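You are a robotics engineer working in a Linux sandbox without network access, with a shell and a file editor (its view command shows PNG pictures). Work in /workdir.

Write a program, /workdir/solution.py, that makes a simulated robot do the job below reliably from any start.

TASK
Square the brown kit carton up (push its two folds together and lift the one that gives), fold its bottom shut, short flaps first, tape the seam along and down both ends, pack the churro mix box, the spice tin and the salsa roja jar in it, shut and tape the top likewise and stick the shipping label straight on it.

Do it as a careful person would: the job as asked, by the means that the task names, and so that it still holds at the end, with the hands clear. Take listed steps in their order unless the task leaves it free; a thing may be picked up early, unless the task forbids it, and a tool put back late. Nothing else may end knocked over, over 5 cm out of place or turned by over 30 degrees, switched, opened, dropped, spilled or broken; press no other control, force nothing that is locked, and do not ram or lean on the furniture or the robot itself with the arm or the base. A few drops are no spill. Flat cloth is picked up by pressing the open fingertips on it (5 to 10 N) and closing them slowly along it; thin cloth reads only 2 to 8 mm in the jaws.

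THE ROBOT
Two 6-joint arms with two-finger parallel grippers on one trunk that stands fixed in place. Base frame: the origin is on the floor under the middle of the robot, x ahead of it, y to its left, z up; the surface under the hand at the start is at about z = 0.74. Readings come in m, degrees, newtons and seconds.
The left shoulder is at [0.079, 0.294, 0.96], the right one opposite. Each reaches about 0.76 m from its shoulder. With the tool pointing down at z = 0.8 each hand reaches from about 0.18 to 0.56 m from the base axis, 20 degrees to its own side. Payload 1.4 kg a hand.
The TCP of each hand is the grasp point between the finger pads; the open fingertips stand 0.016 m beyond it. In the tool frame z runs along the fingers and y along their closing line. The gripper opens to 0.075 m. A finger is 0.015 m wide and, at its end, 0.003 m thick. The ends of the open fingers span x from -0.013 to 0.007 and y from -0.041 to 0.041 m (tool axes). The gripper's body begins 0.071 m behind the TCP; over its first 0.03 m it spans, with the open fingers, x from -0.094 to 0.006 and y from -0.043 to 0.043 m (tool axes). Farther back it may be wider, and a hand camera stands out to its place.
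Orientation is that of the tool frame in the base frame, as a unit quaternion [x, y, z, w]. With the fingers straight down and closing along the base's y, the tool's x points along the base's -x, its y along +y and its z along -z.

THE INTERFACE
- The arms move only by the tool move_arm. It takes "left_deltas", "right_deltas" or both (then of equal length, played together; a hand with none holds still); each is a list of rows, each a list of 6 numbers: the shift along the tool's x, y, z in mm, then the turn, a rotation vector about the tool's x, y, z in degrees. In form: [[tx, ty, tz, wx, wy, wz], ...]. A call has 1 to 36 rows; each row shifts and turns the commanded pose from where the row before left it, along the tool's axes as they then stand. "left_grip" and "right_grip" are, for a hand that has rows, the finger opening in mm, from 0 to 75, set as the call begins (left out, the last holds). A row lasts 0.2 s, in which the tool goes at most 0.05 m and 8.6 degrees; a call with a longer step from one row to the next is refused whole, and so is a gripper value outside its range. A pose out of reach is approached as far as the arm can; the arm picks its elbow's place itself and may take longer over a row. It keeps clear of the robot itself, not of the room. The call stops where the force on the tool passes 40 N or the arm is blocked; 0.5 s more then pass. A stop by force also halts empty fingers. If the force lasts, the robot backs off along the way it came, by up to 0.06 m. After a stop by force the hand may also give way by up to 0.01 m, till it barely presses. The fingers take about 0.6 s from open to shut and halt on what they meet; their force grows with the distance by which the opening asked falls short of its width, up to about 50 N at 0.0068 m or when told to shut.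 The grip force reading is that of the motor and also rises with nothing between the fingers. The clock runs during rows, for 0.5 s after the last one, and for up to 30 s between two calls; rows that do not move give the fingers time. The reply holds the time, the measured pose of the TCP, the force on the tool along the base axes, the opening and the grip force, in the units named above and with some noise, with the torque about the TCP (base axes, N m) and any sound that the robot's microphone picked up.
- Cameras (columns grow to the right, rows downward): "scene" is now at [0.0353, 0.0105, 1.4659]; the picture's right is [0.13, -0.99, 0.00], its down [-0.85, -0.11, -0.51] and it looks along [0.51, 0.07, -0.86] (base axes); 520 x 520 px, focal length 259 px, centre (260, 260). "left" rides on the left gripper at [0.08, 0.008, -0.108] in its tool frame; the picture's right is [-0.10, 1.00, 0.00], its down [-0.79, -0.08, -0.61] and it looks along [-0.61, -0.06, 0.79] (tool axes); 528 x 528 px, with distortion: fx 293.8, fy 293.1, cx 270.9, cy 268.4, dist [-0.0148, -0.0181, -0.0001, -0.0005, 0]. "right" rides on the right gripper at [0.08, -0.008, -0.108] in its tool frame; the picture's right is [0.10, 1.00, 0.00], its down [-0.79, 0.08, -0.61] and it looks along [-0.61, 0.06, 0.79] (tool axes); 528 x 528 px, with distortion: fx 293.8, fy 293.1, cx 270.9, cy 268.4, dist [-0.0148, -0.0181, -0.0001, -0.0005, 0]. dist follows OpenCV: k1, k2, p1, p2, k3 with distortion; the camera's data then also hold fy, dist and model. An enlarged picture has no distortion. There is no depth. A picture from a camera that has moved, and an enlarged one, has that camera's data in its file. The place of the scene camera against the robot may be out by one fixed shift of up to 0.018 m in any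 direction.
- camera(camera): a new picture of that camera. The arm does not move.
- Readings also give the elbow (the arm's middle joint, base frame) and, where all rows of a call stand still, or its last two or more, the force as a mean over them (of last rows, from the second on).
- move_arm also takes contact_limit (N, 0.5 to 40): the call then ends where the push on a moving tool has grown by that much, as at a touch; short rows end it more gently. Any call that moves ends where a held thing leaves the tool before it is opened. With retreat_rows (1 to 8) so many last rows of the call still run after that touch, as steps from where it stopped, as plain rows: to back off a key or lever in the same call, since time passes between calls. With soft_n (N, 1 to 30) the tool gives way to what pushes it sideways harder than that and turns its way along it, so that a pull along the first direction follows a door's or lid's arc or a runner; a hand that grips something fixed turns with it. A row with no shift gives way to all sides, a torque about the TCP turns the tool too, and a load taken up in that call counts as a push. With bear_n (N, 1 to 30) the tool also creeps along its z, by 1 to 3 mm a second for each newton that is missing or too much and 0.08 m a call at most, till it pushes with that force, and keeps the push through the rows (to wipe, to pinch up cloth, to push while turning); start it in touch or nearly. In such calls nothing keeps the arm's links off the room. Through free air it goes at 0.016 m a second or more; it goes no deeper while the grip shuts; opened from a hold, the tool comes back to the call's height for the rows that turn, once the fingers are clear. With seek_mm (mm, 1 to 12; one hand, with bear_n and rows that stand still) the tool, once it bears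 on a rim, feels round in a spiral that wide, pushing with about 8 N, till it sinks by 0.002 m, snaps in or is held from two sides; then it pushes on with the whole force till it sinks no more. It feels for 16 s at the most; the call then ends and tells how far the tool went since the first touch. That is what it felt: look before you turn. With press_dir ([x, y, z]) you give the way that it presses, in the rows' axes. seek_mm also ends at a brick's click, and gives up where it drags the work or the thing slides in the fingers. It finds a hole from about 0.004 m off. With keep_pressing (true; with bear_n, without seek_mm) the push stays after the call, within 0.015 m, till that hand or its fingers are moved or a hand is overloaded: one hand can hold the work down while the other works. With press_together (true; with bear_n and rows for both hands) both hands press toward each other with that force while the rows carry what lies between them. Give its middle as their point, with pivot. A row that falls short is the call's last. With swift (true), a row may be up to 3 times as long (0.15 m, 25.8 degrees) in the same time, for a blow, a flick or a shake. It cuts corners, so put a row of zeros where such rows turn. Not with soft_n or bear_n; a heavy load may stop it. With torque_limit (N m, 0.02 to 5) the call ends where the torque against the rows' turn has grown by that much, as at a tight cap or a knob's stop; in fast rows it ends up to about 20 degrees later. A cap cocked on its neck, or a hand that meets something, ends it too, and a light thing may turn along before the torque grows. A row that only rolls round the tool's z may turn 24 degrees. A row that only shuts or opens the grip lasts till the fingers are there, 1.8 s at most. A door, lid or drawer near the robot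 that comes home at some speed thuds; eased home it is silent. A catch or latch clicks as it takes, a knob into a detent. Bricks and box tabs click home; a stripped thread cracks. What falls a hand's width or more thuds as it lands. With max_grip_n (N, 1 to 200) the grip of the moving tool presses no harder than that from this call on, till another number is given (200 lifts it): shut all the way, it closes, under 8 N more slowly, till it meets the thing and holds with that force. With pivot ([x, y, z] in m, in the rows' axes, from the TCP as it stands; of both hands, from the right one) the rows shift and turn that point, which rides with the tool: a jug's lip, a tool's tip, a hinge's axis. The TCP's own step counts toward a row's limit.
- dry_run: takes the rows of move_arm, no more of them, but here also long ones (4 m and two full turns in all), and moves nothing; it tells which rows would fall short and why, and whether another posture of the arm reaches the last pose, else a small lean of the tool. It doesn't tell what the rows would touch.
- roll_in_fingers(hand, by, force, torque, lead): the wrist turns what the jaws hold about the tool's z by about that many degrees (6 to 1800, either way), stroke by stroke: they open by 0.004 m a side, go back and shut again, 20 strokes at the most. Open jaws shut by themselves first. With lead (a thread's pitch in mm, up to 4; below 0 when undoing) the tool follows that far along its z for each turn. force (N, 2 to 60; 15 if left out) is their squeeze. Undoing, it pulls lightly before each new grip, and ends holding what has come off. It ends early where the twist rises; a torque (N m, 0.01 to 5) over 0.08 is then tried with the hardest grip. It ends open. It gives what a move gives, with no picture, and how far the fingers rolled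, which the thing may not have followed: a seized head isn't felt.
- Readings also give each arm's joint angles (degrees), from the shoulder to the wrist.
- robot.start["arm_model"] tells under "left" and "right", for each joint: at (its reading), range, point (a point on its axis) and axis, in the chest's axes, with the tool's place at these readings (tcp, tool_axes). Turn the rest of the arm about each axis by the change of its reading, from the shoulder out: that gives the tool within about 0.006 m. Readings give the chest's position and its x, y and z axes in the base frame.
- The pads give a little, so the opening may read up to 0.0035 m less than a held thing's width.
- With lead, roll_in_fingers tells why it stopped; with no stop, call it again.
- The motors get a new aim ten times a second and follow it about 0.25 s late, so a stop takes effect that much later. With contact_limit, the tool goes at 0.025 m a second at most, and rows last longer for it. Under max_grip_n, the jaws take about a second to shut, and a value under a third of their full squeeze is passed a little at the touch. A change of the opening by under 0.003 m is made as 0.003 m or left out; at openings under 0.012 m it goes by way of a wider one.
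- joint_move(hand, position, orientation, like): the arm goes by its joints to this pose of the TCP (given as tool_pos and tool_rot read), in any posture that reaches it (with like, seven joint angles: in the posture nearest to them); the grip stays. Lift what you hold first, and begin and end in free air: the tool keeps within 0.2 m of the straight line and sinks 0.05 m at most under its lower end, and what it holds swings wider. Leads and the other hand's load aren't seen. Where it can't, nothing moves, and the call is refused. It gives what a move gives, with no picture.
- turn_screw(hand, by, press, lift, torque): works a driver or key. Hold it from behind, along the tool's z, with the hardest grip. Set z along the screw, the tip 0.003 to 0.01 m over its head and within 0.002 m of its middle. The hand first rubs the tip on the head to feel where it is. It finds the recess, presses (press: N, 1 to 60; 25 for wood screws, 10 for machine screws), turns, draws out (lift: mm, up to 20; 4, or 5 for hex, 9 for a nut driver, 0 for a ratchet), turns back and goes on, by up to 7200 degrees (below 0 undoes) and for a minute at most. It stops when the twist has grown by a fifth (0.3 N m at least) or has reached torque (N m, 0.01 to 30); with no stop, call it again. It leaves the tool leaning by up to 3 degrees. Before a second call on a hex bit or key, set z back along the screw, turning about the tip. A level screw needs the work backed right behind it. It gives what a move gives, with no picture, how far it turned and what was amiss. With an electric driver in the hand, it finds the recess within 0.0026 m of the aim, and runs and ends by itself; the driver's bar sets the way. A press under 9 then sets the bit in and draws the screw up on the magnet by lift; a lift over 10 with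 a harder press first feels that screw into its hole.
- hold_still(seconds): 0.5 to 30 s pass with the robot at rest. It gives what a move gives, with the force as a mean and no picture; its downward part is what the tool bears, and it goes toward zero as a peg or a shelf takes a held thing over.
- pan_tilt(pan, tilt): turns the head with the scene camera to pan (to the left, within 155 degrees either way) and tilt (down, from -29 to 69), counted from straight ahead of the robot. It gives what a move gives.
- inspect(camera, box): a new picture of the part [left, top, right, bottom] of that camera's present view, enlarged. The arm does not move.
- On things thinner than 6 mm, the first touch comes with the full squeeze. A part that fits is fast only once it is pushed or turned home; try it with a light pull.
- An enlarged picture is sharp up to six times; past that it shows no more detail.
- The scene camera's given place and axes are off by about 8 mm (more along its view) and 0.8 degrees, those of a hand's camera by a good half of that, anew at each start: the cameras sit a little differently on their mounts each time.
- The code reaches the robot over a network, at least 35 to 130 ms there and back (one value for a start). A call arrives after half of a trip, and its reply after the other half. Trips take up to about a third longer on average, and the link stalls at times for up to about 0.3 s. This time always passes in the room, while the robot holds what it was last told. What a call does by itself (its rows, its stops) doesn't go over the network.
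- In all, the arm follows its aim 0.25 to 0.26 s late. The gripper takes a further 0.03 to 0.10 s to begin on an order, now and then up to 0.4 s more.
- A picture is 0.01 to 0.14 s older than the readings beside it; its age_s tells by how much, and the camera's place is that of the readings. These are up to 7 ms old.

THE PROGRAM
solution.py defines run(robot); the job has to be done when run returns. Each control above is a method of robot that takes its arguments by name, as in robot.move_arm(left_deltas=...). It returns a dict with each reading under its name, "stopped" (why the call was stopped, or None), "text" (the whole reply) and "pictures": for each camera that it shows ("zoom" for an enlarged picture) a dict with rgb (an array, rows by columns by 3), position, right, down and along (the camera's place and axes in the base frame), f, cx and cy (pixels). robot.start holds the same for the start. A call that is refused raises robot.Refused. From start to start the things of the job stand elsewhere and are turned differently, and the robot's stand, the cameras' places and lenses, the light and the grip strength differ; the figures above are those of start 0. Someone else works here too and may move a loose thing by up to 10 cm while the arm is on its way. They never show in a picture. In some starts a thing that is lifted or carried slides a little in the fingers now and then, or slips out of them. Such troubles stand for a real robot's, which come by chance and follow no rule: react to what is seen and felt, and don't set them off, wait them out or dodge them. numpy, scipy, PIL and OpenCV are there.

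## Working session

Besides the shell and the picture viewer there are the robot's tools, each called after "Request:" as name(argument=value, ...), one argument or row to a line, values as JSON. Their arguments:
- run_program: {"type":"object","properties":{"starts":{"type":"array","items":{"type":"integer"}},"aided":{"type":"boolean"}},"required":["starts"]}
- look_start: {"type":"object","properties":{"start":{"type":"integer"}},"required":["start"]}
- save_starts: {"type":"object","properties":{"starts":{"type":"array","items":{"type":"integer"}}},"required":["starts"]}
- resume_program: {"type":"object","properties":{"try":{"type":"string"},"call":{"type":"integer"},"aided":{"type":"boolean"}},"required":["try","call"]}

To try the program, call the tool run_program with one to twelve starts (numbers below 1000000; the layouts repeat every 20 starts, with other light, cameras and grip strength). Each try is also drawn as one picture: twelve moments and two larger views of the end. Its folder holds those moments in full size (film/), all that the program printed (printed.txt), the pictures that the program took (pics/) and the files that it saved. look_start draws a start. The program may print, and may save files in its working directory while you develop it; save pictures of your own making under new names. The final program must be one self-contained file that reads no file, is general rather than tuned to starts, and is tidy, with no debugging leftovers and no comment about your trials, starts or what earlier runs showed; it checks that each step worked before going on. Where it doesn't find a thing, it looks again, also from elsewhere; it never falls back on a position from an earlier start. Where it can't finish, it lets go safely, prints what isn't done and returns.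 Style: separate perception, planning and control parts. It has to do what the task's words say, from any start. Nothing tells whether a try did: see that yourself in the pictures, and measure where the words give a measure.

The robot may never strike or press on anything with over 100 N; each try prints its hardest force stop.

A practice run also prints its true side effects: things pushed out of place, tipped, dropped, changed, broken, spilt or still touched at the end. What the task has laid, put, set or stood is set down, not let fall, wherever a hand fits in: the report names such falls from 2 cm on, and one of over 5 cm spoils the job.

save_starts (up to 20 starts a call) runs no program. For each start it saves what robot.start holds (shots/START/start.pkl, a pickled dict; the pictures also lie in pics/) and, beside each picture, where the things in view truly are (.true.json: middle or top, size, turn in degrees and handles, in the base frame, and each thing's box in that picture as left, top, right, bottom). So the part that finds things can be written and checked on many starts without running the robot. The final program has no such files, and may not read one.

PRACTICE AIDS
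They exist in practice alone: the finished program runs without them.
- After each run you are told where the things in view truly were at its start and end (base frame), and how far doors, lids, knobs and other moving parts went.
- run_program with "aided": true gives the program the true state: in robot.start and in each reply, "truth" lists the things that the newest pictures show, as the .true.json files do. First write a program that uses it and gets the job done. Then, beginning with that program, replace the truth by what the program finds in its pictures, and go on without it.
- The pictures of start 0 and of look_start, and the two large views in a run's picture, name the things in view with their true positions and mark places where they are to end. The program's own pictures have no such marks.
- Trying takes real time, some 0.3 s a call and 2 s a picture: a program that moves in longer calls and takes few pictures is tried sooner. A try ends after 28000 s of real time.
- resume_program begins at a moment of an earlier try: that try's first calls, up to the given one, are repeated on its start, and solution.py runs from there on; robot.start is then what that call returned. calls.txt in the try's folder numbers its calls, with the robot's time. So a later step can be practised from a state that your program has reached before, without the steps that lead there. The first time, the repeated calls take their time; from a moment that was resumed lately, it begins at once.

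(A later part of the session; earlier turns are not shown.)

```bash
cd /workdir; sed -n 280,382p src/80_job.py; cat src/90_run.py
```

```text
        least = 5.5 if self.carton.long[flap][0] < 5 else 2.5
        rig.stroke({hand: poses[:1], **({other: [backing]} if backing else {})})
        origin, sway, farther, force, steps = rig.lag(other), np.zeros(3), 0., (least + .5) * pushes[1], [1]
        while len(steps) < 19:
            k = steps[-1]
            paths = {hand: [Aim(shifted(leaning_into(poses[k], pushes[k], .009), sway + farther * inward + AHEAD[hand][k] * pushes[k]), force)]}
            if backing:
                paths[other] = [Aim(backing.T, backing.force - np.clip(force @ pushes[k] * pushes[k] @ across, -BACKING, BACKING) * across)]
            self.note_carton(self.carton.but(long=np.maximum(self.carton.long, flap * SPRUNG * PLOUGHING[k] / 90)))
            rig.stroke(paths, speed=.1)
            swayed = bool(backing) * (origin - rig.lag(other)) @ across * across
            lag, sway = rig.lag(hand) + swayed - sway, swayed
            arrived = k == last and lag @ (inward - Z) < .016
            if k > 2 and (lag[2] > .024 or lag @ inward < -.032 or np.linalg.norm(sway) > .018) or arrived and abs(lag[2]) > .011:
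                raise Failure("the fingers have slipped off a long flap")
            if arrived:
                return sway + farther * inward
            force = force + rig.force_for(hand, lag)
            pushing, aside = np.clip(force @ pushes[k], least, 14), force - force @ pushes[k] * pushes[k]
            if k == last:  # the tip has slid down the flap toward its crease
                k, farther, pushing, aside = last - 3, farther + .01, least, 0 * Z
            elif lag @ pushes[k] < .0075 and (abs(lag @ np.cross(pushes[k], along)) < .012 or steps[-3:] == [k] * 3):
                k += 1
            force = pushing * pushes[k] + aside / max(1, np.linalg.norm(aside) / STRAYING[hand][k])
            steps.append(k)
        self.creased = self.carton.long[0] > 25
        raise Failure("a long flap does not give")

    def crease(self, wall):
        """Bends a short flap in between the jaws; the hand bears down through the carton's middle."""
        rig, carton = self.rig, self.carton
        hand, (*poses, entry, exit) = planned(*plan_creasing(carton, wall, self.room.without("carton")), "crease a short flap")
        self.rest(OTHER[hand])
        rig.travel({hand: entry}, {hand: LEADING_GAP})
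        self.expect_carton()
        self.grip_flap(hand, poses[0])
        bending = [*poses[1:-1], between(*poses[-3:-1], 1.25)]
        self.note_carton(carton.but(short=np.where(np.equal(SHORT, wall), CREASED, carton.short)))
        rig.stroke({hand: [Aim(T, -3.5 * Z, apply(inv(T), carton.lid[:3, 3])) for T in bending]}, speed=.1, wait=2)
        rig.stroke({hand: poses[-1:]})
        rig.grip({hand: LEADING_GAP})
        rig.stroke({hand: [exit, raised(hand, exit, .02)]}, speed=.2)
        if not self.see_carton() or abs(self.carton.corner - 90) > 14:
            raise Failure("the carton went askew under a short flap")

    def overbend_short_flaps(self):
        """Bends both short flaps far past level, since they spring back by two fifths."""
        rig = self.rig
        poses, pushes = planned(*plan_overbending(self.carton, self.room.without("carton")), "fold the short flaps")
        rig.travel({hand: poses[hand][0] for hand in HANDS}, dict.fromkeys(HANDS, 0))
        self.expect_carton()
        rig.stroke({hand: [poses[hand][1], Aim(poses[hand][2], 1.5 * pushes[hand][2])] for hand in HANDS}, speed=.1)
        self.note_carton(self.carton.but(short=60))
        forces = np.full(2, 4.5)
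        for k in (3, 4, 5, 6, 6):
            rig.stroke({hand: [Aim(leaning_into(poses[hand][k], pushes[hand][k], .018), force * pushes[hand][k])]
                        for hand, force in zip(HANDS, forces)}, speed=.1)
            forces = np.clip(forces + [rig.force_for(hand, rig.lag(hand)) @ pushes[hand][k] for hand in HANDS], 3, 8)
            forces = np.clip(forces, forces.mean() - .6, forces.mean() + .6)
        bent = all(rig.lag(hand) @ pushes[hand][6] < (.022 if self.packed else .014) for hand in HANDS)
        rig.pause(8)
        rig.stroke({hand: [*poses[hand][[5, 4, 3, 2, 1]], raised(hand, poses[hand][1], .04)] for hand in HANDS}, speed=.15)
        if not bent:
            raise Failure("the short flaps do not give")
        self.note_carton(self.carton.but(short=90))
        self.see_carton()

    def fold_short_flaps(self):
        def score(place):
            carton, solids = self.carton.but(place=place), self.room.without("carton")
            return min([plan_overbending(carton, solids)[1]] + [plan_creasing(carton, wall, solids)[1] for wall in uncreased])

        while not self.creased:
            uncreased = [wall for wall, angle in zip(SHORT, self.carton.short) if angle < 15]
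            if self.carton.short.min() > 80 and score(self.carton.place) <= -9:
                return
            if score(self.carton.place) < -.3:
                self.shift(max(self.places.folding, key=score))
            if uncreased:
                self.crease(uncreased[0])
            else:
                self.overbend_short_flaps()
                self.creased = True

    def shut_long_flaps(self):
        """Folds the far long flap and pins it, then folds the near one; the left hand stays on both."""
        rig, across = self.rig, self.carton.lid[:3, 1]
        grip, poses, pushes, spreading = planned(*plan_long_flaps(self.carton, self.room.without("carton")), "shut the long flaps")
        *far, above = poses[RIGHT]
        if self.carton.long[1] > 15:
            grip = shifted(grip, .045 * Z)
        rig.travel({LEFT: shifted(grip, .055 * Z), RIGHT: above}, {LEFT: GRIPPING_GAP, RIGHT: 0})
        self.expect_carton()
        rig.stroke({LEFT: [grip]})
        origin = rig.lag(LEFT)
        rig.grip({LEFT: .001}, max_grip_n=200)
        gripped = rig.widths[LEFT] > .0015
        self.fold(RIGHT, far, pushes[RIGHT], Aim(grip, -4 * Z) if gripped else None)
        pin, beyond = Aim(rig.aims[RIGHT].T, -PINNING * Z), rig.lag(RIGHT) @ across
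        if beyond > .004:  # so near the seam, the fingers would be in the other flap's way
            rig.stroke({RIGHT: [Aim(shifted(pin.T, (beyond + .005) * across), -6 * Z)]})
        rig.stroke({LEFT: [grip], RIGHT: [pin]})
        if rig.lag(RIGHT)[2] > .018:


def run(robot):
    job = Job(robot)
    steps = job.steps()
    try:
        while steps:
            job.attempt(*steps[0][1:])
            steps.pop(0)
    except (Failure, robot.Refused) as failure:
        print(f"Stopped because {failure}. Not done:", "; ".join(step[0] for step in steps))
    for ending in (job.let_go, job.return_gun, job.let_go):
        try:
            ending()
        except (Failure, robot.Refused) as failure:
            print(f"Could not tidy up: {failure}")
```

```bash
cd /workdir && cat src/60_rig.py
```

```text
# ======================================================================================
# Control: the robot, moved in true (calibrated) poses
# ======================================================================================

ROW_TIME, ROW_SHIFT, ROW_TURN, ROWS_A_CALL = .2, .048, 8.2, 36
SAGGING = .061  # an arm that ends its rows much farther than this below its command counts as blocked


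class Stopped(Failure):
    """The robot ended a move early."""


class Load:
    """What a hand carries: its name, its pose in the tool frame, its weight and where that acts."""

    def __init__(self, name, T, weight=0., middle=(0, 0, 0)):
        self.name, self.T, self.weight, self.middle = name, T, weight, apply(T, middle)


class Rig:
    def __init__(self, robot, room):
        self.robot, self.room, self.calibration = robot, room, Calibration()
        self.reply, self.read_poses, self.readings, self.widths = {}, {}, {}, {}
        self.read(robot.start)
        self.commanded = dict(self.read_poses)
        self.aims = {hand: Aim(self.tool(hand)) for hand in HANDS}
        self.shares = dict.fromkeys(HANDS, 1.)  # of the aims' forces
        self.openings = dict(self.widths)
        self.loads = {hand: None for hand in HANDS}
        self.routes = {hand: [] for hand in HANDS}
        self.scene = robot.start["pictures"]["scene"]

    def read(self, reply):
        self.reply = reply
        for hand in HANDS:
            self.read_poses[hand] = pose(reply[hand + "_tool_pos"], Rotation.from_quat(reply[hand + "_tool_rot"]).as_matrix())
            self.readings[hand] = np.delete(reply[hand + "_joint angles"], 2)
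            exact = inverse(hand, self.read_poses[hand])[0]
            if np.abs(exact - self.readings[hand]).max() < .5:
                self.readings[hand] = exact
            self.widths[hand] = reply[hand + "_gripper_width"]

    def angles(self, hand):
        return self.readings[hand] + self.calibration.offsets[hand]

    def tool(self, hand):
        return forward(hand, self.angles(hand))

    def balls(self, hand, width=None):
        load = self.loads[hand]
        carried = thing_balls(load.name, load.T) if load else NO_BALLS
        return np.vstack([hand_balls(self.widths[hand] if width is None else width), carried])

    def body(self, hand):
        return arm_balls(hand, self.angles(hand), self.balls(hand))

    def recalibrate(self, calibration):
        self.calibration = calibration
        self.aims = {hand: Aim(self.tool(hand)) for hand in HANDS}

    def command_for(self, hand, q, aim=None, share=1.):
        """The pose to command so that the arm comes to rest at the true angles q, with a share of the aim's force."""
        ahead = q - self.calibration.offsets[hand]
        if self.loads[hand]:
            ahead = ahead + give(hand, q, self.loads[hand].middle, self.loads[hand].weight * Z)
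        if aim is not None and aim.force.any():
            ahead = ahead + share * straining(hand, q, aim.at, aim.force)[0]
        return forward(hand, np.clip(ahead, LIMITS[:, 0] + .5, LIMITS[:, 1] - .5))

    def rows(self, hand, poses):
        steps = [inv(a) @ b for a, b in zip([self.commanded[hand], *poses], poses)]
        return [np.r_[1000 * step[:3, 3], rotation_vector(step[:3, :3])].tolist() for step in steps]

    def send(self, commands, openings=None, tries=2, **options):
        """Plays equally long lists of commanded poses, one per row; it goes on where an arm has only stuck for a moment."""
        for first in range(0, max(len(poses) for poses in commands.values()), ROWS_A_CALL):
            call = dict(options)
            for hand, poses in commands.items():
                poses = poses[first:first + ROWS_A_CALL]
                call[hand + "_deltas"], self.commanded[hand] = self.rows(hand, poses), poses[-1]
                if first == 0 and hand in (openings or {}):
                    self.openings[hand] = openings[hand]
                    call[hand + "_grip"] = 1000 * float(openings[hand])
            self.read(self.robot.move_arm(**call))
            stop = self.reply["stopped"]
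            if stop:
                held, self.commanded = self.commanded, dict(self.read_poses)
                blocked = re.search(r"row (\d+) \((\w+) hand.*blocked", stop)
                if blocked and tries and blocked[2] in commands:
                    hand, rest = blocked[2], {hand: poses[first + int(blocked[1]) - 1:] for hand, poses in commands.items()}
                    if gap(self.commanded[hand], rest[hand][0])[0] < .06:
                        rest.setdefault(OTHER[hand], [held[OTHER[hand]]] * len(rest[hand]))
                        return self.send(self.paced(rest), None, tries - 1, **options)
                self.halt()

    def halt(self):
        self.commanded, self.aims = dict(self.read_poses), {hand: Aim(self.tool(hand)) for hand in HANDS}
        raise Stopped(self.reply["stopped"])

    def sags(self, hand, T):
        return self.loads[hand] and gap(self.command_for(hand, inverse(hand, T)[0]), T)[0] > SAGGING

    def drive(self, commands, openings=None, **options):
        """Plays the commands as rows, but goes by the joints where an arm comes to hover with a load that makes it sag."""
        for hand, poses in list(commands.items()):
            if not self.aims[hand].force.any() and self.sags(hand, self.aims[hand].T):
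                first = max([k + 1 for k, T in enumerate(poses[:-1]) if not self.sags(hand, T)], default=0)
                if first:
                    self.send({hand: poses[:first]}, **options)
                for T in commands.pop(hand)[first:]:
                    if not self.restate(hand, T):
                        self.send(self.paced({hand: [T]}))
        if commands:
            self.send(commands, openings, **options)

    def crowded(self, commands, openings):
        """Whether the robot would cut the rows short because a commanded arm meets the other one or the trunk."""
        bodies = [arm_balls(hand, inverse(hand, np.array(commands.get(hand, [self.commanded[hand]])))[0],
                            hand_balls(max(self.widths[hand], openings.get(hand, 0)))) for hand in HANDS]
        if apart(*bodies).min() > .03 and all(clearance(*body, PLATFORM).min() > .008 for body in bodies):
            return False
        rows = {hand + "_deltas": self.rows(hand, poses[::-1 - len(poses) // 12][::-1]) for hand, poses in commands.items()}
        return "would meet" in self.robot.dry_run(**rows)["text"]

    def along(self, paths, share, speed, turning):
        """The commands, row by row, that take the hands through their aims with a share of the forces."""
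        commands = {hand: [] for hand in paths}
        last, aims = dict(self.commanded), dict(self.aims)

        def command(hand, aim):
            return self.command_for(hand, reaching(hand, aim.T), aim, share)

        for k in range(max(len(path) for path in paths.values())):
            goals = {hand: path[min(k, len(path) - 1)] for hand, path in paths.items()}
            ends = {hand: command(hand, aim) for hand, aim in goals.items()}
            spans = np.array([gap(last[hand], ends[hand]) for hand in paths]).max(0)
            count = max(1, int(np.ceil((spans / [speed, turning]).max() / ROW_TIME - .1)))
            for hand in paths:
                drift = inv(command(hand, aims[hand])) @ last[hand]
                for t in np.arange(1, count + 1) / count:
                    commands[hand].append(command(hand, aims[hand].toward(goals[hand], t)) @ between(drift, np.eye(4), t))
            last.update(ends)
            aims.update(goals)
        return commands

    def stroke(self, paths, speed=.12, turning=35, openings=None, wait=0., heedless=False, **options):
        """Takes the hands through their lists of aims or poses, in step and in straight lines; with less force where they crowd."""
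        paths = {hand: [a if isinstance(a, Aim) else Aim(a) for a in path] for hand, path in paths.items()}
        pressing = {hand: [aim] for hand, aim in self.aims.items() if aim.force.any()}
        for share in (1, .88, .76, .64, .5):
            commands = self.along(paths if share == 1 else {**pressing, **paths}, share, speed, turning)
            if heedless or not self.crowded(commands, openings or {}):
                break
        else:
            raise Failure("the robot is in its own way")
        self.aims.update({hand: path[-1] for hand, path in paths.items()})
        self.shares.update(dict.fromkeys(commands, share))
        rest = round(wait / ROW_TIME)
        self.drive(self.paced({hand: poses + poses[-1:] * rest for hand, poses in commands.items()}), openings, **options)

    def relax(self):
        """Ends all pressing, and reckons anew from where the hands then are."""
        self.stroke({hand: [self.tool(hand)] for hand in HANDS}, heedless=True)
        for hand in HANDS:
            if gap(self.tool(hand), self.aims[hand].T)[0] > .012:
                self.commanded[hand], self.aims[hand] = self.command_for(hand, self.angles(hand)), Aim(self.tool(hand))

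    def paced(self, commands, factor=1):
        """Splits the rows that are too long."""
        result = {hand: [] for hand in commands}
        last = dict(self.commanded)
        for poses in zip(*commands.values()):
            spans = np.array([gap(last[hand], T) for hand, T in zip(commands, poses)]).max(0)
            count = int((spans / [ROW_SHIFT, ROW_TURN]).max() / factor) + 1
            for hand, T in zip(commands, poses):
                result[hand] += [between(last[hand], T, (k + 1) / count) for k in range(count)]
                last[hand] = T
        return result

    def grip(self, openings, wait=.4, **options):
        self.send({hand: [self.commanded[hand]] * max(1, round(wait / ROW_TIME)) for hand in openings}, openings, **options)

    def pause(self, seconds):
        while seconds > .4:
            self.read(self.robot.hold_still(seconds=min(seconds, 30.)))
            seconds -= 30

    def travel(self, goals, openings=None):
        """Brings the hands to their poses through free air, together where they can."""
        changes = {hand: width for hand, width in (openings or {}).items() if abs(width - self.openings[hand]) > .001}
        if changes:
            self.grip(changes, .2, max_grip_n=200)
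        solids = self.room.without()
        balls = {hand: self.balls(hand, changes.get(hand)) for hand in HANDS}
        targets = {hand: reaching(hand, T) for hand, T in goals.items()}
        for order in itertools.permutations(goals):
            at, routes = {hand: self.angles(hand) for hand in HANDS}, {}
            try:
                for hand in order:
                    other = arm_balls(OTHER[hand], at[OTHER[hand]], balls[OTHER[hand]])
                    routes[hand] = find_route(hand, at[hand], targets[hand], balls[hand], solids, other, self.routes[hand])
                    at[hand] = targets[hand]
                break
            except Failure:
                if order[-1] == next(iter(goals)):
                    raise
        self.routes.update(routes)
        pace = 1 if any(self.loads[hand] for hand in goals) else 2
        rows = {hand: self.timed(hand, route, pace) for hand, route in routes.items()}
        if len(rows) == 2:
            first, second = order
            for delay in range(len(rows[first]) + 1):
                timing = {first: rows[first], second: rows[second][:1] * delay + rows[second]}
                count = max(len(q) for q in timing.values())
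                timing = {hand: np.array(q + q[-1:] * (count - len(q))) for hand, q in timing.items()}
                if apart(*(arm_balls(hand, timing[hand], balls[hand]) for hand in HANDS)).min() > .03:
                    break
            rows = timing
        commands = {hand: [self.command_for(hand, q) for q in angles[1:]] for hand, angles in rows.items()}
        self.aims.update({hand: Aim(T) for hand, T in goals.items()})
        self.drive(self.paced(commands, pace), **({"swift": True} if pace > 1 else {}))
        for hand, T in goals.items():
            if (np.array(gap(self.tool(hand), T)) > np.array([.007, 2.5]) * (2 if self.loads[hand] else 1)).any():
                self.restate(hand, self.commanded[hand])
            if (np.array(gap(self.tool(hand), T)) > [.025, 10]).any():
                raise Failure(f"the {hand} hand does not arrive")

    def restate(self, hand, T):
        """Gives the commanded pose outright, if the robot takes it; rows only add to it, and it is lost at every stop."""
        try:
            self.read(self.robot.joint_move(hand=hand, position=T[:3, 3].tolist(), like=list(self.reply[hand + "_joint angles"]),
                                            orientation=Rotation.from_matrix(T[:3, :3]).as_quat().tolist()))
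        except self.robot.Refused:
            return False
        self.commanded[hand] = T
        if self.reply["stopped"]:
            self.halt()
        return True

    @staticmethod
    def timed(hand, route, pace):
        """The joint angles at each row of a route, slower around its corners."""
        rows = [route[0]]
        for a, b in zip(route, route[1:]):
            tools = forward(hand, np.linspace(a, b, 9))
            span = max((np.array(gap(p, q)) / [ROW_SHIFT, ROW_TURN]).max() for p, q in zip(tools, tools[1:])) * 8.3
            steps = np.ones(int(span / pace) + 1 + (pace > 1))
            steps[[0, -1]] = 1 / pace
            rows += [a + (b - a) * t for t in np.cumsum(steps) / steps.sum()]
        return rows

    def settle(self, *hands, within=.002):
        """Moves hands that stand in free air by what they still lack to their aims."""
        commands = {}
        for hand in hands:
            lack = self.aims[hand].T @ inv(self.tool(hand))
            distance, angle = gap(self.aims[hand].T, self.tool(hand))
            if distance > within or angle > 1.5:
                commands[hand] = [lack @ self.commanded[hand]]
        if commands:
            self.send(self.paced(commands))

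    def holds(self, hand):
        """Whether the jaws are still as far apart as their load keeps them."""
        load = self.loads[hand]
        return load is not None and (load.name == LABEL or abs(self.widths[hand] - gripped_width(load.name, load.T[1, :3])) < .007)

    def idle(self, hand):
        return self.loads[hand] is None and not self.aims[hand].force.any()

    def lag(self, hand):
        """From where the aimed point of the tool is to where it should be."""
        aim = self.aims[hand]
        return apply(aim.T, aim.at) - apply(self.tool(hand), aim.at)

    def exerted(self, hand):
        """The force that the aimed point of the tool exerts, judged by the yielding of the joints."""
        aim, q = self.aims[hand], self.angles(hand)
        share = self.shares[hand] * straining(hand, q, aim.at, aim.force)[1]
        return share * aim.force + np.linalg.solve(compliance(hand, q, aim.at), self.lag(hand))

    def lift_off(self, hand, height=.04):
        """Ends a downward press where the hand has come to be, so that it drags nothing along."""
        here = shifted(self.aims[hand].T, -self.lag(hand) * [1, 1, 0])
        self.stroke({hand: [here, raised(hand, here, height)]}, speed=.15)

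    def heard(self, sound):
        return any(sound in line.partition("heard:")[2] for line in self.reply["text"].splitlines())

    def force_for(self, hand, shift):
        """The force that takes the aimed point of the tool most of this way against a steady resistance."""
        return np.linalg.solve(compliance(hand, self.angles(hand), self.aims[hand].at) + .001 * np.eye(3), shift)

    def face_table(self):
        """Turns the head, where the scene camera rides on it, to the middle of the table."""
        if "head pan, tilt" in self.robot.start:
            self.read(self.robot.pan_tilt(pan=-15, tilt=57))
            self.scene = self.robot.camera(camera="scene")["pictures"]["scene"]

    def view(self, camera, around=None, bare=()):
        """A new view; the scene camera's is enlarged to the given points. What a bare hand holds is not masked."""
        if around is None:
            picture = self.robot.camera(camera=camera)["pictures"][camera]
        else:
            whole = View("scene", self.scene, picture_pose(self.scene) @ self.calibration.errors["scene"])
            uv, size = whole.project(around), np.array(whole.rgb.shape[1::-1])
            low, high = np.clip(uv.min(0), 0, size - 60), np.clip(uv.max(0), 60, size)
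            picture = self.robot.inspect(camera="scene", box=[int(c) for c in (*low, *high)])["pictures"]["zoom"]
        view = View(camera, picture, picture_pose(picture))
        view.readings = dict(self.readings)
        view.mount = view.T if camera == "scene" else inv(self.read_poses[camera]) @ view.T
        view.T = self.calibration.camera_pose(view)
        for hand in HANDS:
            view.hide(*(arm_balls(hand, self.angles(hand), hand_balls(self.widths[hand])) if hand in bare else self.body(hand)))
        if camera == "scene" and np.linalg.norm(view.T[:2, 3]) > .2:
            view.hide(np.linspace([0, 0, .6], [0, 0, 1.45], 30), np.full(30, .035))
            view.hide(np.array([[.03, y, 1.47] for y in (-.05, 0, .05)]), np.full(3, .06))
        return view
```

```bash
cd /workdir && awk '/DONE 4/,0' runs/069_start40/log.txt | cut -c1-220 | head -60; tail -12 runs/069_start40/log.txt | cut -c1-220; cat runs/069_start40/printed.txt
```

```text
[222 403s] DONE 4 turning it over
[224 406s]  see lead/expect_carton 0.55 on its sh [398 -160 -76] c88 [0 0 0 0] err [5 -7 -1] c88 [1 -0 1 1]
[230 414s]  see shift/lead 0.76 on its sh [405 -35 -90] c87 [0 0 0 0] err [7 -6 -0] c88 [1 -0 -1 1]
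[235 423s]  confirm churr True [440 204 -158] [7 -3 -1]
[244 433s]  confirm churr True [424 236 -150] [7 -3 -1]
[247 436s]  confirm salsa False [491 342 -65] [-3 -44 0]
[247 436s]  confirm churr True [425 238 -150] [8 -1 -1]
[251 441s]  see whole/pack 0.77 on its sh [405 -36 -90] c88 [0 0 0 0] err [7 -7 -0] c88 [1 -0 -1 1]
[253 447s]  see pack/expect_carton 0.74 on its sh [406 -37 -90] c88 [0 0 0 0] err [8 -8 -0] c88 [1 -0 -1 1]
[259 457s] DONE 5 packing the churro mix box
[263 462s]  confirm spice True [321 434 -150] [7 -2 -1]
[268 462s] FAIL pack/pick_for_packing/take/stroke the robot is in its own way
[272 467s]  see whole/recover 0.77 on its sh [405 -36 -90] c88 [0 0 0 0] err [7 -7 -0] c88 [1 -0 -1 1]
[275 471s]  confirm spice True [321 434 -151] [7 -2 -2]
[280 471s] FAIL pack/pick_for_packing/take/stroke the robot is in its own way
[284 475s]  see whole/recover 0.73 on its sh [405 -36 -90] c88 [0 0 0 0] err [7 -7 -0] c88 [1 -0 -1 1]
[287 479s]  confirm spice True [321 434 -150] [7 -2 -1]
[292 479s] FAIL pack/pick_for_packing/take/stroke the robot is in its own way
[296 484s]  see whole/recover 0.75 on its sh [406 -36 -90] c88 [0 0 0 0] err [8 -7 -0] c88 [1 -0 -1 1]
[299 488s]  confirm spice True [321 434 -151] [7 -2 -2]
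[304 488s] FAIL pack/pick_for_packing/take/stroke the robot is in its own way
[308 492s]  see whole/recover 0.76 on its sh [406 -36 -90] c87 [0 0 0 0] err [8 -7 -0] c88 [1 -0 -1 1]
[311 496s]  confirm spice True [321 434 -150] [7 -2 -1]
[316 496s] FAIL pack/pick_for_packing/take/stroke the robot is in its own way
[320 501s]  see whole/recover 0.76 on its sh [405 -36 -90] c88 [0 0 0 0] err [7 -7 -0] c88 [1 -0 -1 1]
[323 505s]  confirm spice True [321 434 -150] [7 -2 -1]
[328 505s] FAIL pack/pick_for_packing/take/stroke the robot is in its own way
[332 510s]  see whole/recover 0.77 on its sh [405 -36 -90] c88 [0 0 0 0] err [7 -7 -0] c88 [1 -0 -1 1]
[335 514s]  confirm spice True [321 434 -151] [7 -2 -2]
[340 514s] FAIL pack/pick_for_packing/take/stroke the robot is in its own way
Traceback (most recent call last):
  File "/workdir/lib/core.py", line 3225, in pick_for_packing
    elif self.take(LEFT, name, symmetries(name)[side] @ grips[k]):
         ~~~~~~~~~^^^^^^^^^^^^^^^^^^^^^^^^^^^^^^^^^^^^^^^^^^^^^^^
  File "/workdir/lib/core.py", line 2508, in take
    rig.stroke({hand: [backed(at, .045), at]}, wait=.2)
    ~~~~~~~~~~^^^^^^^^^^^^^^^^^^^^^^^^^^^^^^^^^^^^^^^^^
  File "/workdir/lib/core.py", line 2167, in stroke
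    raise Failure("the robot is in its own way")
core.Failure: the robot is in its own way
[347 522s]  confirm tape  True [525 -470 -105] [6 -5 0]
  !stopped move_arm stopped in row 14 (right hand): the held thing left the tool; the commanded pose is now the measured one
[352 531s] FAIL put/travel/drive/halt stopped in row 14 (right hand): the held thing left the tool; the commanded pose is now the measured one
Traceback (most recent call last):
  File "/workdir/lib/core.py", line 2126, in drive
    self.send(commands, openings, **options)
    ~~~~~~~~~^^^^^^^^^^^^^^^^^^^^^^^^^^^^^^^
  File "/workdir/lib/harness.py", line 77, in logged
    try: send(rig,commands,*a,**k)
         ~~~~^^^^^^^^^^^^^^^^^^^^^
  File "/workdir/lib/core.py", line 2106, in send
    self.halt()
    ~~~~~~~~~^^
  File "/workdir/lib/core.py", line 2110, in halt
    raise Stopped(self.reply["stopped"])
core.Stopped: stopped in row 14 (right hand): the held thing left the tool; the commanded pose is now the measured one
[352 531s] end
    self.send(commands, openings, **options)
    ~~~~~~~~~^^^^^^^^^^^^^^^^^^^^^^^^^^^^^^^
  File "/workdir/lib/harness.py", line 77, in logged
    try: send(rig,commands,*a,**k)
         ~~~~^^^^^^^^^^^^^^^^^^^^^
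  File "/workdir/lib/core.py", line 2106, in send
    self.halt()
    ~~~~~~~~~^^
  File "/workdir/lib/core.py", line 2110, in halt
    raise Stopped(self.reply["stopped"])
core.Stopped: stopped in row 14 (right hand): the held thing left the tool; the commanded pose is now the measured one
[352 531s] end
```

```bash
cd /workdir && cat src/70_bench.py
```

```text
# ======================================================================================
# Control: keeping track of the things on the table, and carrying them
# ======================================================================================

SURE, LIKELY = .4, .3  # the least fits at which a thing counts as seen
NEAR, FAR = (.02, .02, 8), (.12, .12, 30)


class NoWay(Failure):
    """No plan was found, so nothing has moved."""


def planned(plan, score, what):
    if score <= -9:
        raise NoWay(f"there is no way to {what}")
    return plan


class Bench:
    def __init__(self, robot):
        self.room = Room()
        self.rig = Rig(robot, self.room)
        self.table = None
        self.carton = None
        self.poses, self.homes = {}, {}
        self.packed = {}  # poses in the carton
        self.fallen = {}  # the poses at which things have slipped out of the fingers

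    def rest(self, *hands):
        goals = {hand: rest_pose(hand) for hand in hands if gap(self.rig.tool(hand), rest_pose(hand))[0] > .04}
        if goals:
            self.rig.travel(goals)

    def idle_hands(self):
        return [hand for hand in HANDS if self.rig.idle(hand)]

    def overview(self):
        return [self.rig.view("scene", CORNERS * [.3, .24, .04] + [.5, y, TABLE + .04]) for y in (.25, -.17, -.6)]

    def survey(self):
        """Finds all things and calibrates the arms and cameras on them."""
        rig, room = self.rig, self.room
        room.solids["unknown"] = UNKNOWN
        rig.face_table()
        rig.travel({hand: rest_pose(hand) for hand in HANDS}, dict.fromkeys(HANDS, OPEN))
        views = self.overview()
        self.table, (carton, fit) = find_table(views), find_flat_carton(views)
        if fit < .15:
            raise Failure("the flat carton is not to be seen")
        carton = carton.place
        found = {name: find_thing(views, name, whereabouts(name, carton, self.table)) for name in SHAPES}
        looks = [look_poses(hand, apply(planar(*carton, TABLE), [.075 - .11 * SIDE[hand], 0, 0]), room.without(), 5)
                 for hand in HANDS]
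        for poses in zip(*looks):
            rig.travel(dict(zip(HANDS, poses)))
            views += [rig.view(hand) for hand in HANDS]
        calibration, carton, places, share = calibrate(views, carton, {n: p for n, (p, q) in found.items() if q > SURE})
        if share < .6:
            raise Failure("the cameras do not agree on the things' places")
        rig.recalibrate(calibration)
        self.table = find_table(views[:3])
        room.solids[LEAFLET] = leaflet_solids(find_leaflet(views[:3], carton)[0])
        self.note_carton(Carton(carton, corner=FLAT))
        self.poses = {}
        for name, place in places.items():
            self.confirm(name, views, resting(name, *place))
        for name in sorted(set(SHAPES) - set(self.poses)):
            self.find(name, whereabouts(name, carton, self.table), views)
        del room.solids["unknown"]

    def note(self, name, T):
        self.poses[name], self.room.solids[name] = T, thing_solids(name, T)
        if name == LABEL:
            self.room.solids["feeder"] = [solid(T, FEEDER_SIZE, FEEDER_MIDDLE)]

    def note_carton(self, carton):
        self.carton, self.room.solids["carton"] = carton, sheets(carton.faces())

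    def look_from(self, hand, target):
        rig = self.rig
        rig.travel({hand: look_poses(hand, target, self.room.without(), 1, rig.body(OTHER[hand]))[0]}, {hand: OPEN})
        rig.pause(.5)
        return rig.view(hand)

    def sight_carton(self, *guesses, hand=None):
        """The best fit of the carton in a new view, near the guesses or else far around them; the first is favoured."""
        middle = self.carton.T[:3, 3]
        views = [self.look_from(hand, middle) if hand else self.rig.view("scene", middle + CORNERS * [.2, .25, .1])]
        fits = [fit_carton(views, guess, NEAR) for guess in guesses]
        if max(fit for _, fit in fits) < .5:
            fits += [fit_carton(views, guess, FAR) for guess in guesses]
        carton, fit = fits[np.argmax([fit + .04 * (k % len(guesses) == 0) for k, (_, fit) in enumerate(fits)])]
        skews = (-7, 7) if fit < .5 and carton.loose and carton.corner > 70 else ()
        return max([(carton, fit)] + [fit_carton(views, carton.but(corner=carton.corner + skew), NEAR) for skew in skews],
                   key=lambda found: found[1])

    def see_carton(self, *other_guesses):
        """Measures the carton; if need be with the idle hands out of the way, and then with their cameras."""
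        found = self.sight_carton(self.carton, *other_guesses)
        for hand in [None] * bool(self.idle_hands()) + self.idle_hands()[::-1]:
            if found[1] < SURE:
                self.rest(*set(self.idle_hands()) - {hand})
                found = max(found, self.sight_carton(self.carton, *other_guesses, hand=hand), key=lambda found: found[1])
        if found[1] > LIKELY:
            self.note_carton(found[0])
        return found[1] > LIKELY

    def expect_carton(self):
        """Makes sure that the carton has stayed in its place while the hands came to it."""
        carton, fit = self.sight_carton(self.carton)
        if fit > SURE and carton.off(self.carton.place) > .016:
            self.note_carton(carton)
            raise Failure("the carton is not where it was")

    def confirm(self, name, views, T):
        """Whether the views show the thing about at this pose; if so, its true pose is noted."""
        lie = lie_of(name, T)
        place, fit = fit_thing(views, name, place_of(T), (.012, .012, 8), lie)
        if fit > SURE:
            self.note(name, resting(name, *place) @ lie)
        return fit > SURE

    def find(self, name, where=None, views=()):
        """Looks for a thing with the scene camera, then with the idle hands from above."""
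        where = where or on_table(self.table)
        others = [apply(T, ROLL * (other == GUN)) for other, T in self.poses.items()
                  if other not in (name, LABEL) and other in self.room.solids]
        stands = [solid(self.carton.lid, 2 * np.array([END + .01, FLANK + .01, BOARD]))] * (self.carton.stance != LYING)
        stands += self.room.solids.get("feeder", []) * (name != LABEL)
        levels = [T[2, 3] + half[2] - TABLE for T, half in stands]

        def allowed(lie):
            def holds(x, y):
                over = [(np.abs(apply(inv(T), np.stack([x, y, 0 * x], -1))) < half)[..., :2].all(-1) for T, half in stands]
                under = np.max([0 * x] + [level * inside for level, inside in zip(levels, over)], 0)
                return np.all([where(x, y), np.abs(under - lie[2, 3]) < .055] + [np.hypot(x - p[0], y - p[1]) > .04 for p in others], 0)
            return holds

        if not views:
            self.rest(*self.idle_hands())
        views, lies = list(views) or self.overview(), [FLAT_LIE]
        hands = sorted(self.idle_hands(), reverse=name == GUN)
        lookouts = [(hand, (self.table[0] + depth, SIDE[hand] * y))
                    for hand in hands for depth, y in ((.15, .15), (.25, .05), (.15, .35 if hand == LEFT else .5))]
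        if name in self.fallen:
            lies += fallen_lies(name) + [pose(level * Z) for level in levels]
            lookouts = [(hand, self.fallen[name][:2, 3]) for hand in hands[:1]] + lookouts
        for hand, target in [(None, None)] + lookouts:
            if hand:
                self.rest(*set(self.idle_hands()) - {hand})
                views.append(self.look_from(hand, np.array([*target, TABLE])))
            place, fit, lie = max(((*find_thing(some, name, allowed(lie), lie), lie) for some in (views, views[-1:]) for lie in lies),
                                  key=lambda found: found[1] + .15 * (found[2] is FLAT_LIE))
            if fit > SURE:
                return self.note(name, resting(name, *place) @ lie)
        raise Failure(f"the {name} is not to be seen")

    def take(self, hand, name, grasp):
        """Picks a thing up; false, after a new look for it, if it is not where it was or is missed."""
        rig, believed = self.rig, self.poses[name]
        rig.travel({hand: backed(believed @ grasp, APPROACH)}, {hand: OPEN})
        rig.pause(.5)
        views = [rig.view(hand)]
        neighbours = [other for other in GOODS if other != name and other in self.room.solids and gap(self.poses[other], believed)[0] < .13]
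        for other in neighbours:
            self.confirm(other, views, self.poses[other])
        if not self.confirm(name, views, believed):
            self.find(name)
            self.note(name, min(self.poses[name] @ symmetries(name), key=lambda T: gap(T, believed)[1]))
            if (np.array(gap(self.poses[name], believed)) > [.015, 16 if name == JAR else 10]).any():
                return False
            rig.travel({hand: backed(self.poses[name] @ grasp, APPROACH)}, {hand: OPEN})
        at, balls = self.poses[name] @ grasp, hand_balls(OPEN)
        if any(clearance(apply(at, balls[:, :3]), balls[:, 3], self.room.solids[other]) < -.001 for other in neighbours):
            return False
        rig.stroke({hand: [backed(at, .045), at]}, wait=.2)
        if gap(rig.tool(hand), at)[0] < .012:
            rig.grip({hand: 0}, max_grip_n=SQUEEZES[name])
            if abs(rig.widths[hand] - gripped_width(name, grasp[:3, 1])) < .006:
                del self.room.solids[name]
                self.homes.setdefault(name, self.poses[name])
                rig.loads[hand] = Load(name, inv(rig.tool(hand)) @ self.poses[name], WEIGHTS[name], ROLL * (name == GUN))
                rig.stroke({hand: [shifted(at, (.05 if name == GUN else .02) * Z)]})
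                return True
        rig.grip({hand: OPEN}, max_grip_n=200)
        rig.stroke({hand: [backed(at, APPROACH)]})
        self.find(name)
        return False

    def gun_has_pivoted(self):
        """Looks whether the gun's weight has turned it between the pads, and if so notes how it is held now."""
        rig, load = self.rig, self.rig.loads[RIGHT]
        angle = find_droop(rig.view(RIGHT, bare=[RIGHT]), rig.tool(RIGHT), load.T)
        if abs(angle) > 7:
            rig.loads[RIGHT] = Load(GUN, drooped(load.T, angle), load.weight, ROLL)
        return abs(angle) > 7

    def put(self, hand, goal):
        """Sets what the hand holds down at the goal and backs away."""
        rig = self.rig
        if rig.loads[hand].name == GUN:
            self.gun_has_pivoted()
        load = rig.loads[hand]
        at = goal @ inv(load.T)
        rig.travel({hand: shifted(at, (.04 if load.name == GUN else .02) * Z)})
        rig.stroke({hand: [shifted(at, -.002 * Z)]}, speed=.08)
        if not rig.holds(hand):
            raise Failure(f"the {load.name} has slipped out of the fingers")
        rig.loads[hand] = None
        rig.stroke({hand: [at]})
        rig.grip({hand: OPEN}, max_grip_n=200)
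        self.note(load.name, resting(load.name, *place_of(rig.tool(hand) @ load.T)))
        rig.stroke({hand: [backed(at, APPROACH)]}, speed=.2)
        if not self.confirm(load.name, [rig.view(hand)], self.poses[load.name]):
            self.find(load.name)

    def carry(self, name, choose, hands=HANDS):
        """Carries a thing to the best of the goals; choose() gives these and their costs."""
        for _ in range(3):
            hand, grasp, goal = plan_transfer(name, self.poses[name], *choose(), self.room.without(name), hands)
            self.rest(*set(self.idle_hands()) - {hand})
            if self.take(hand, name, grasp):
                return self.put(hand, goal)
        raise Failure(f"the {name} could not be picked up")

    def lay_flat(self, name):
        """Rolls a fallen thing back, a quarter turn at a time: it is let go where it tips the rest of the way."""
        def choose():
            quarters = quarters_rolled(self.poses[name])
            places = free_places(name, self.poses[name][:2, 3], self.table, self.room.without(name, "table"), Swept(cartons=[self.carton]))
            rolls = (-105, -112) if abs(quarters) == 2 else (28 * quarters, 38 * quarters)
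            goals = [places @ pose(rise * Z) @ tipped(name, roll) for rise in (0, .013) for roll in rolls]
            return np.concatenate(goals), np.concatenate([effort(places, self.poses[name]) + .15 * k for k in range(4)])

        for _ in range(4):
            if (np.array(gap(lie_of(name, self.poses[name]), FLAT_LIE)) < [.005, 5]).all():
                return
            self.carry(name, choose)
        raise Failure(f"the {name} does not lie as it should")

    def retrieve(self, name):
        """Sees to a thing that has slipped out of the fingers."""
        if name not in self.room.solids:
            T = inv(self.carton.ground) @ self.fallen[name]
            if name in GOODS and self.carton.stance == ON_BOTTOM and (np.abs(T[:2, 3]) < [END - .02, FLANK - .02]).all():
                self.packed[name] = resting_in(name, T)
                return
            self.find(name)
        self.lay_flat(name)

    def back_off(self):
        """Draws the hands back from whatever they touch, each the way that gains it most room."""
        rig, solids = self.rig, self.room.without()
        for hand in HANDS:
            if rig.loads[hand] and not rig.holds(hand):
                self.fallen[rig.loads[hand].name] = rig.tool(hand) @ rig.loads[hand].T
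                rig.loads[hand] = None
            if not rig.loads[hand] and rig.openings[hand] < rig.widths[hand] - .0007:
                rig.grip({hand: min(rig.widths[hand] + .015, OPEN)}, max_grip_n=200)
        with contextlib.suppress(Stopped):
            rig.relax()
        for hand in 4 * sorted(HANDS, key=lambda hand: bool(rig.loads[hand])):
            T = rig.tool(hand)
            ways = unit([Z, -T[:3, 2], Z - T[:3, 2], Z - T[:3, 2] + SIDE[hand] * Y - X, Z + SIDE[hand] * Y, Z + X])
            q, margin = inverse(hand, np.array([T] + [shifted(T, .04 * way) for way in ways]))
            body = arm_balls(hand, q, rig.balls(hand))
            rooms = np.minimum([clearance(*body, solids), apart(body, rig.body(OTHER[hand])) - .01], .04)
            gains = np.where(margin > 0, rooms.min(0) + rooms.sum(0), -1)
            if rooms[:, 0].min() < .025 and gains[1:].max() > -1:
                rig.stroke({hand: [shifted(T, .04 * ways[gains[1:].argmax()])]}, speed=.08, heedless=True)

    def let_go(self):
        """Frees the hands, sets down what they hold and takes them to their rests."""
        self.back_off()
        self.rest(*self.idle_hands())
        for hand in HANDS:
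            load = self.rig.loads[hand]
            if load and load.name != LABEL:
                self.put(hand, self.poses[load.name])
        self.rest(*HANDS)
```

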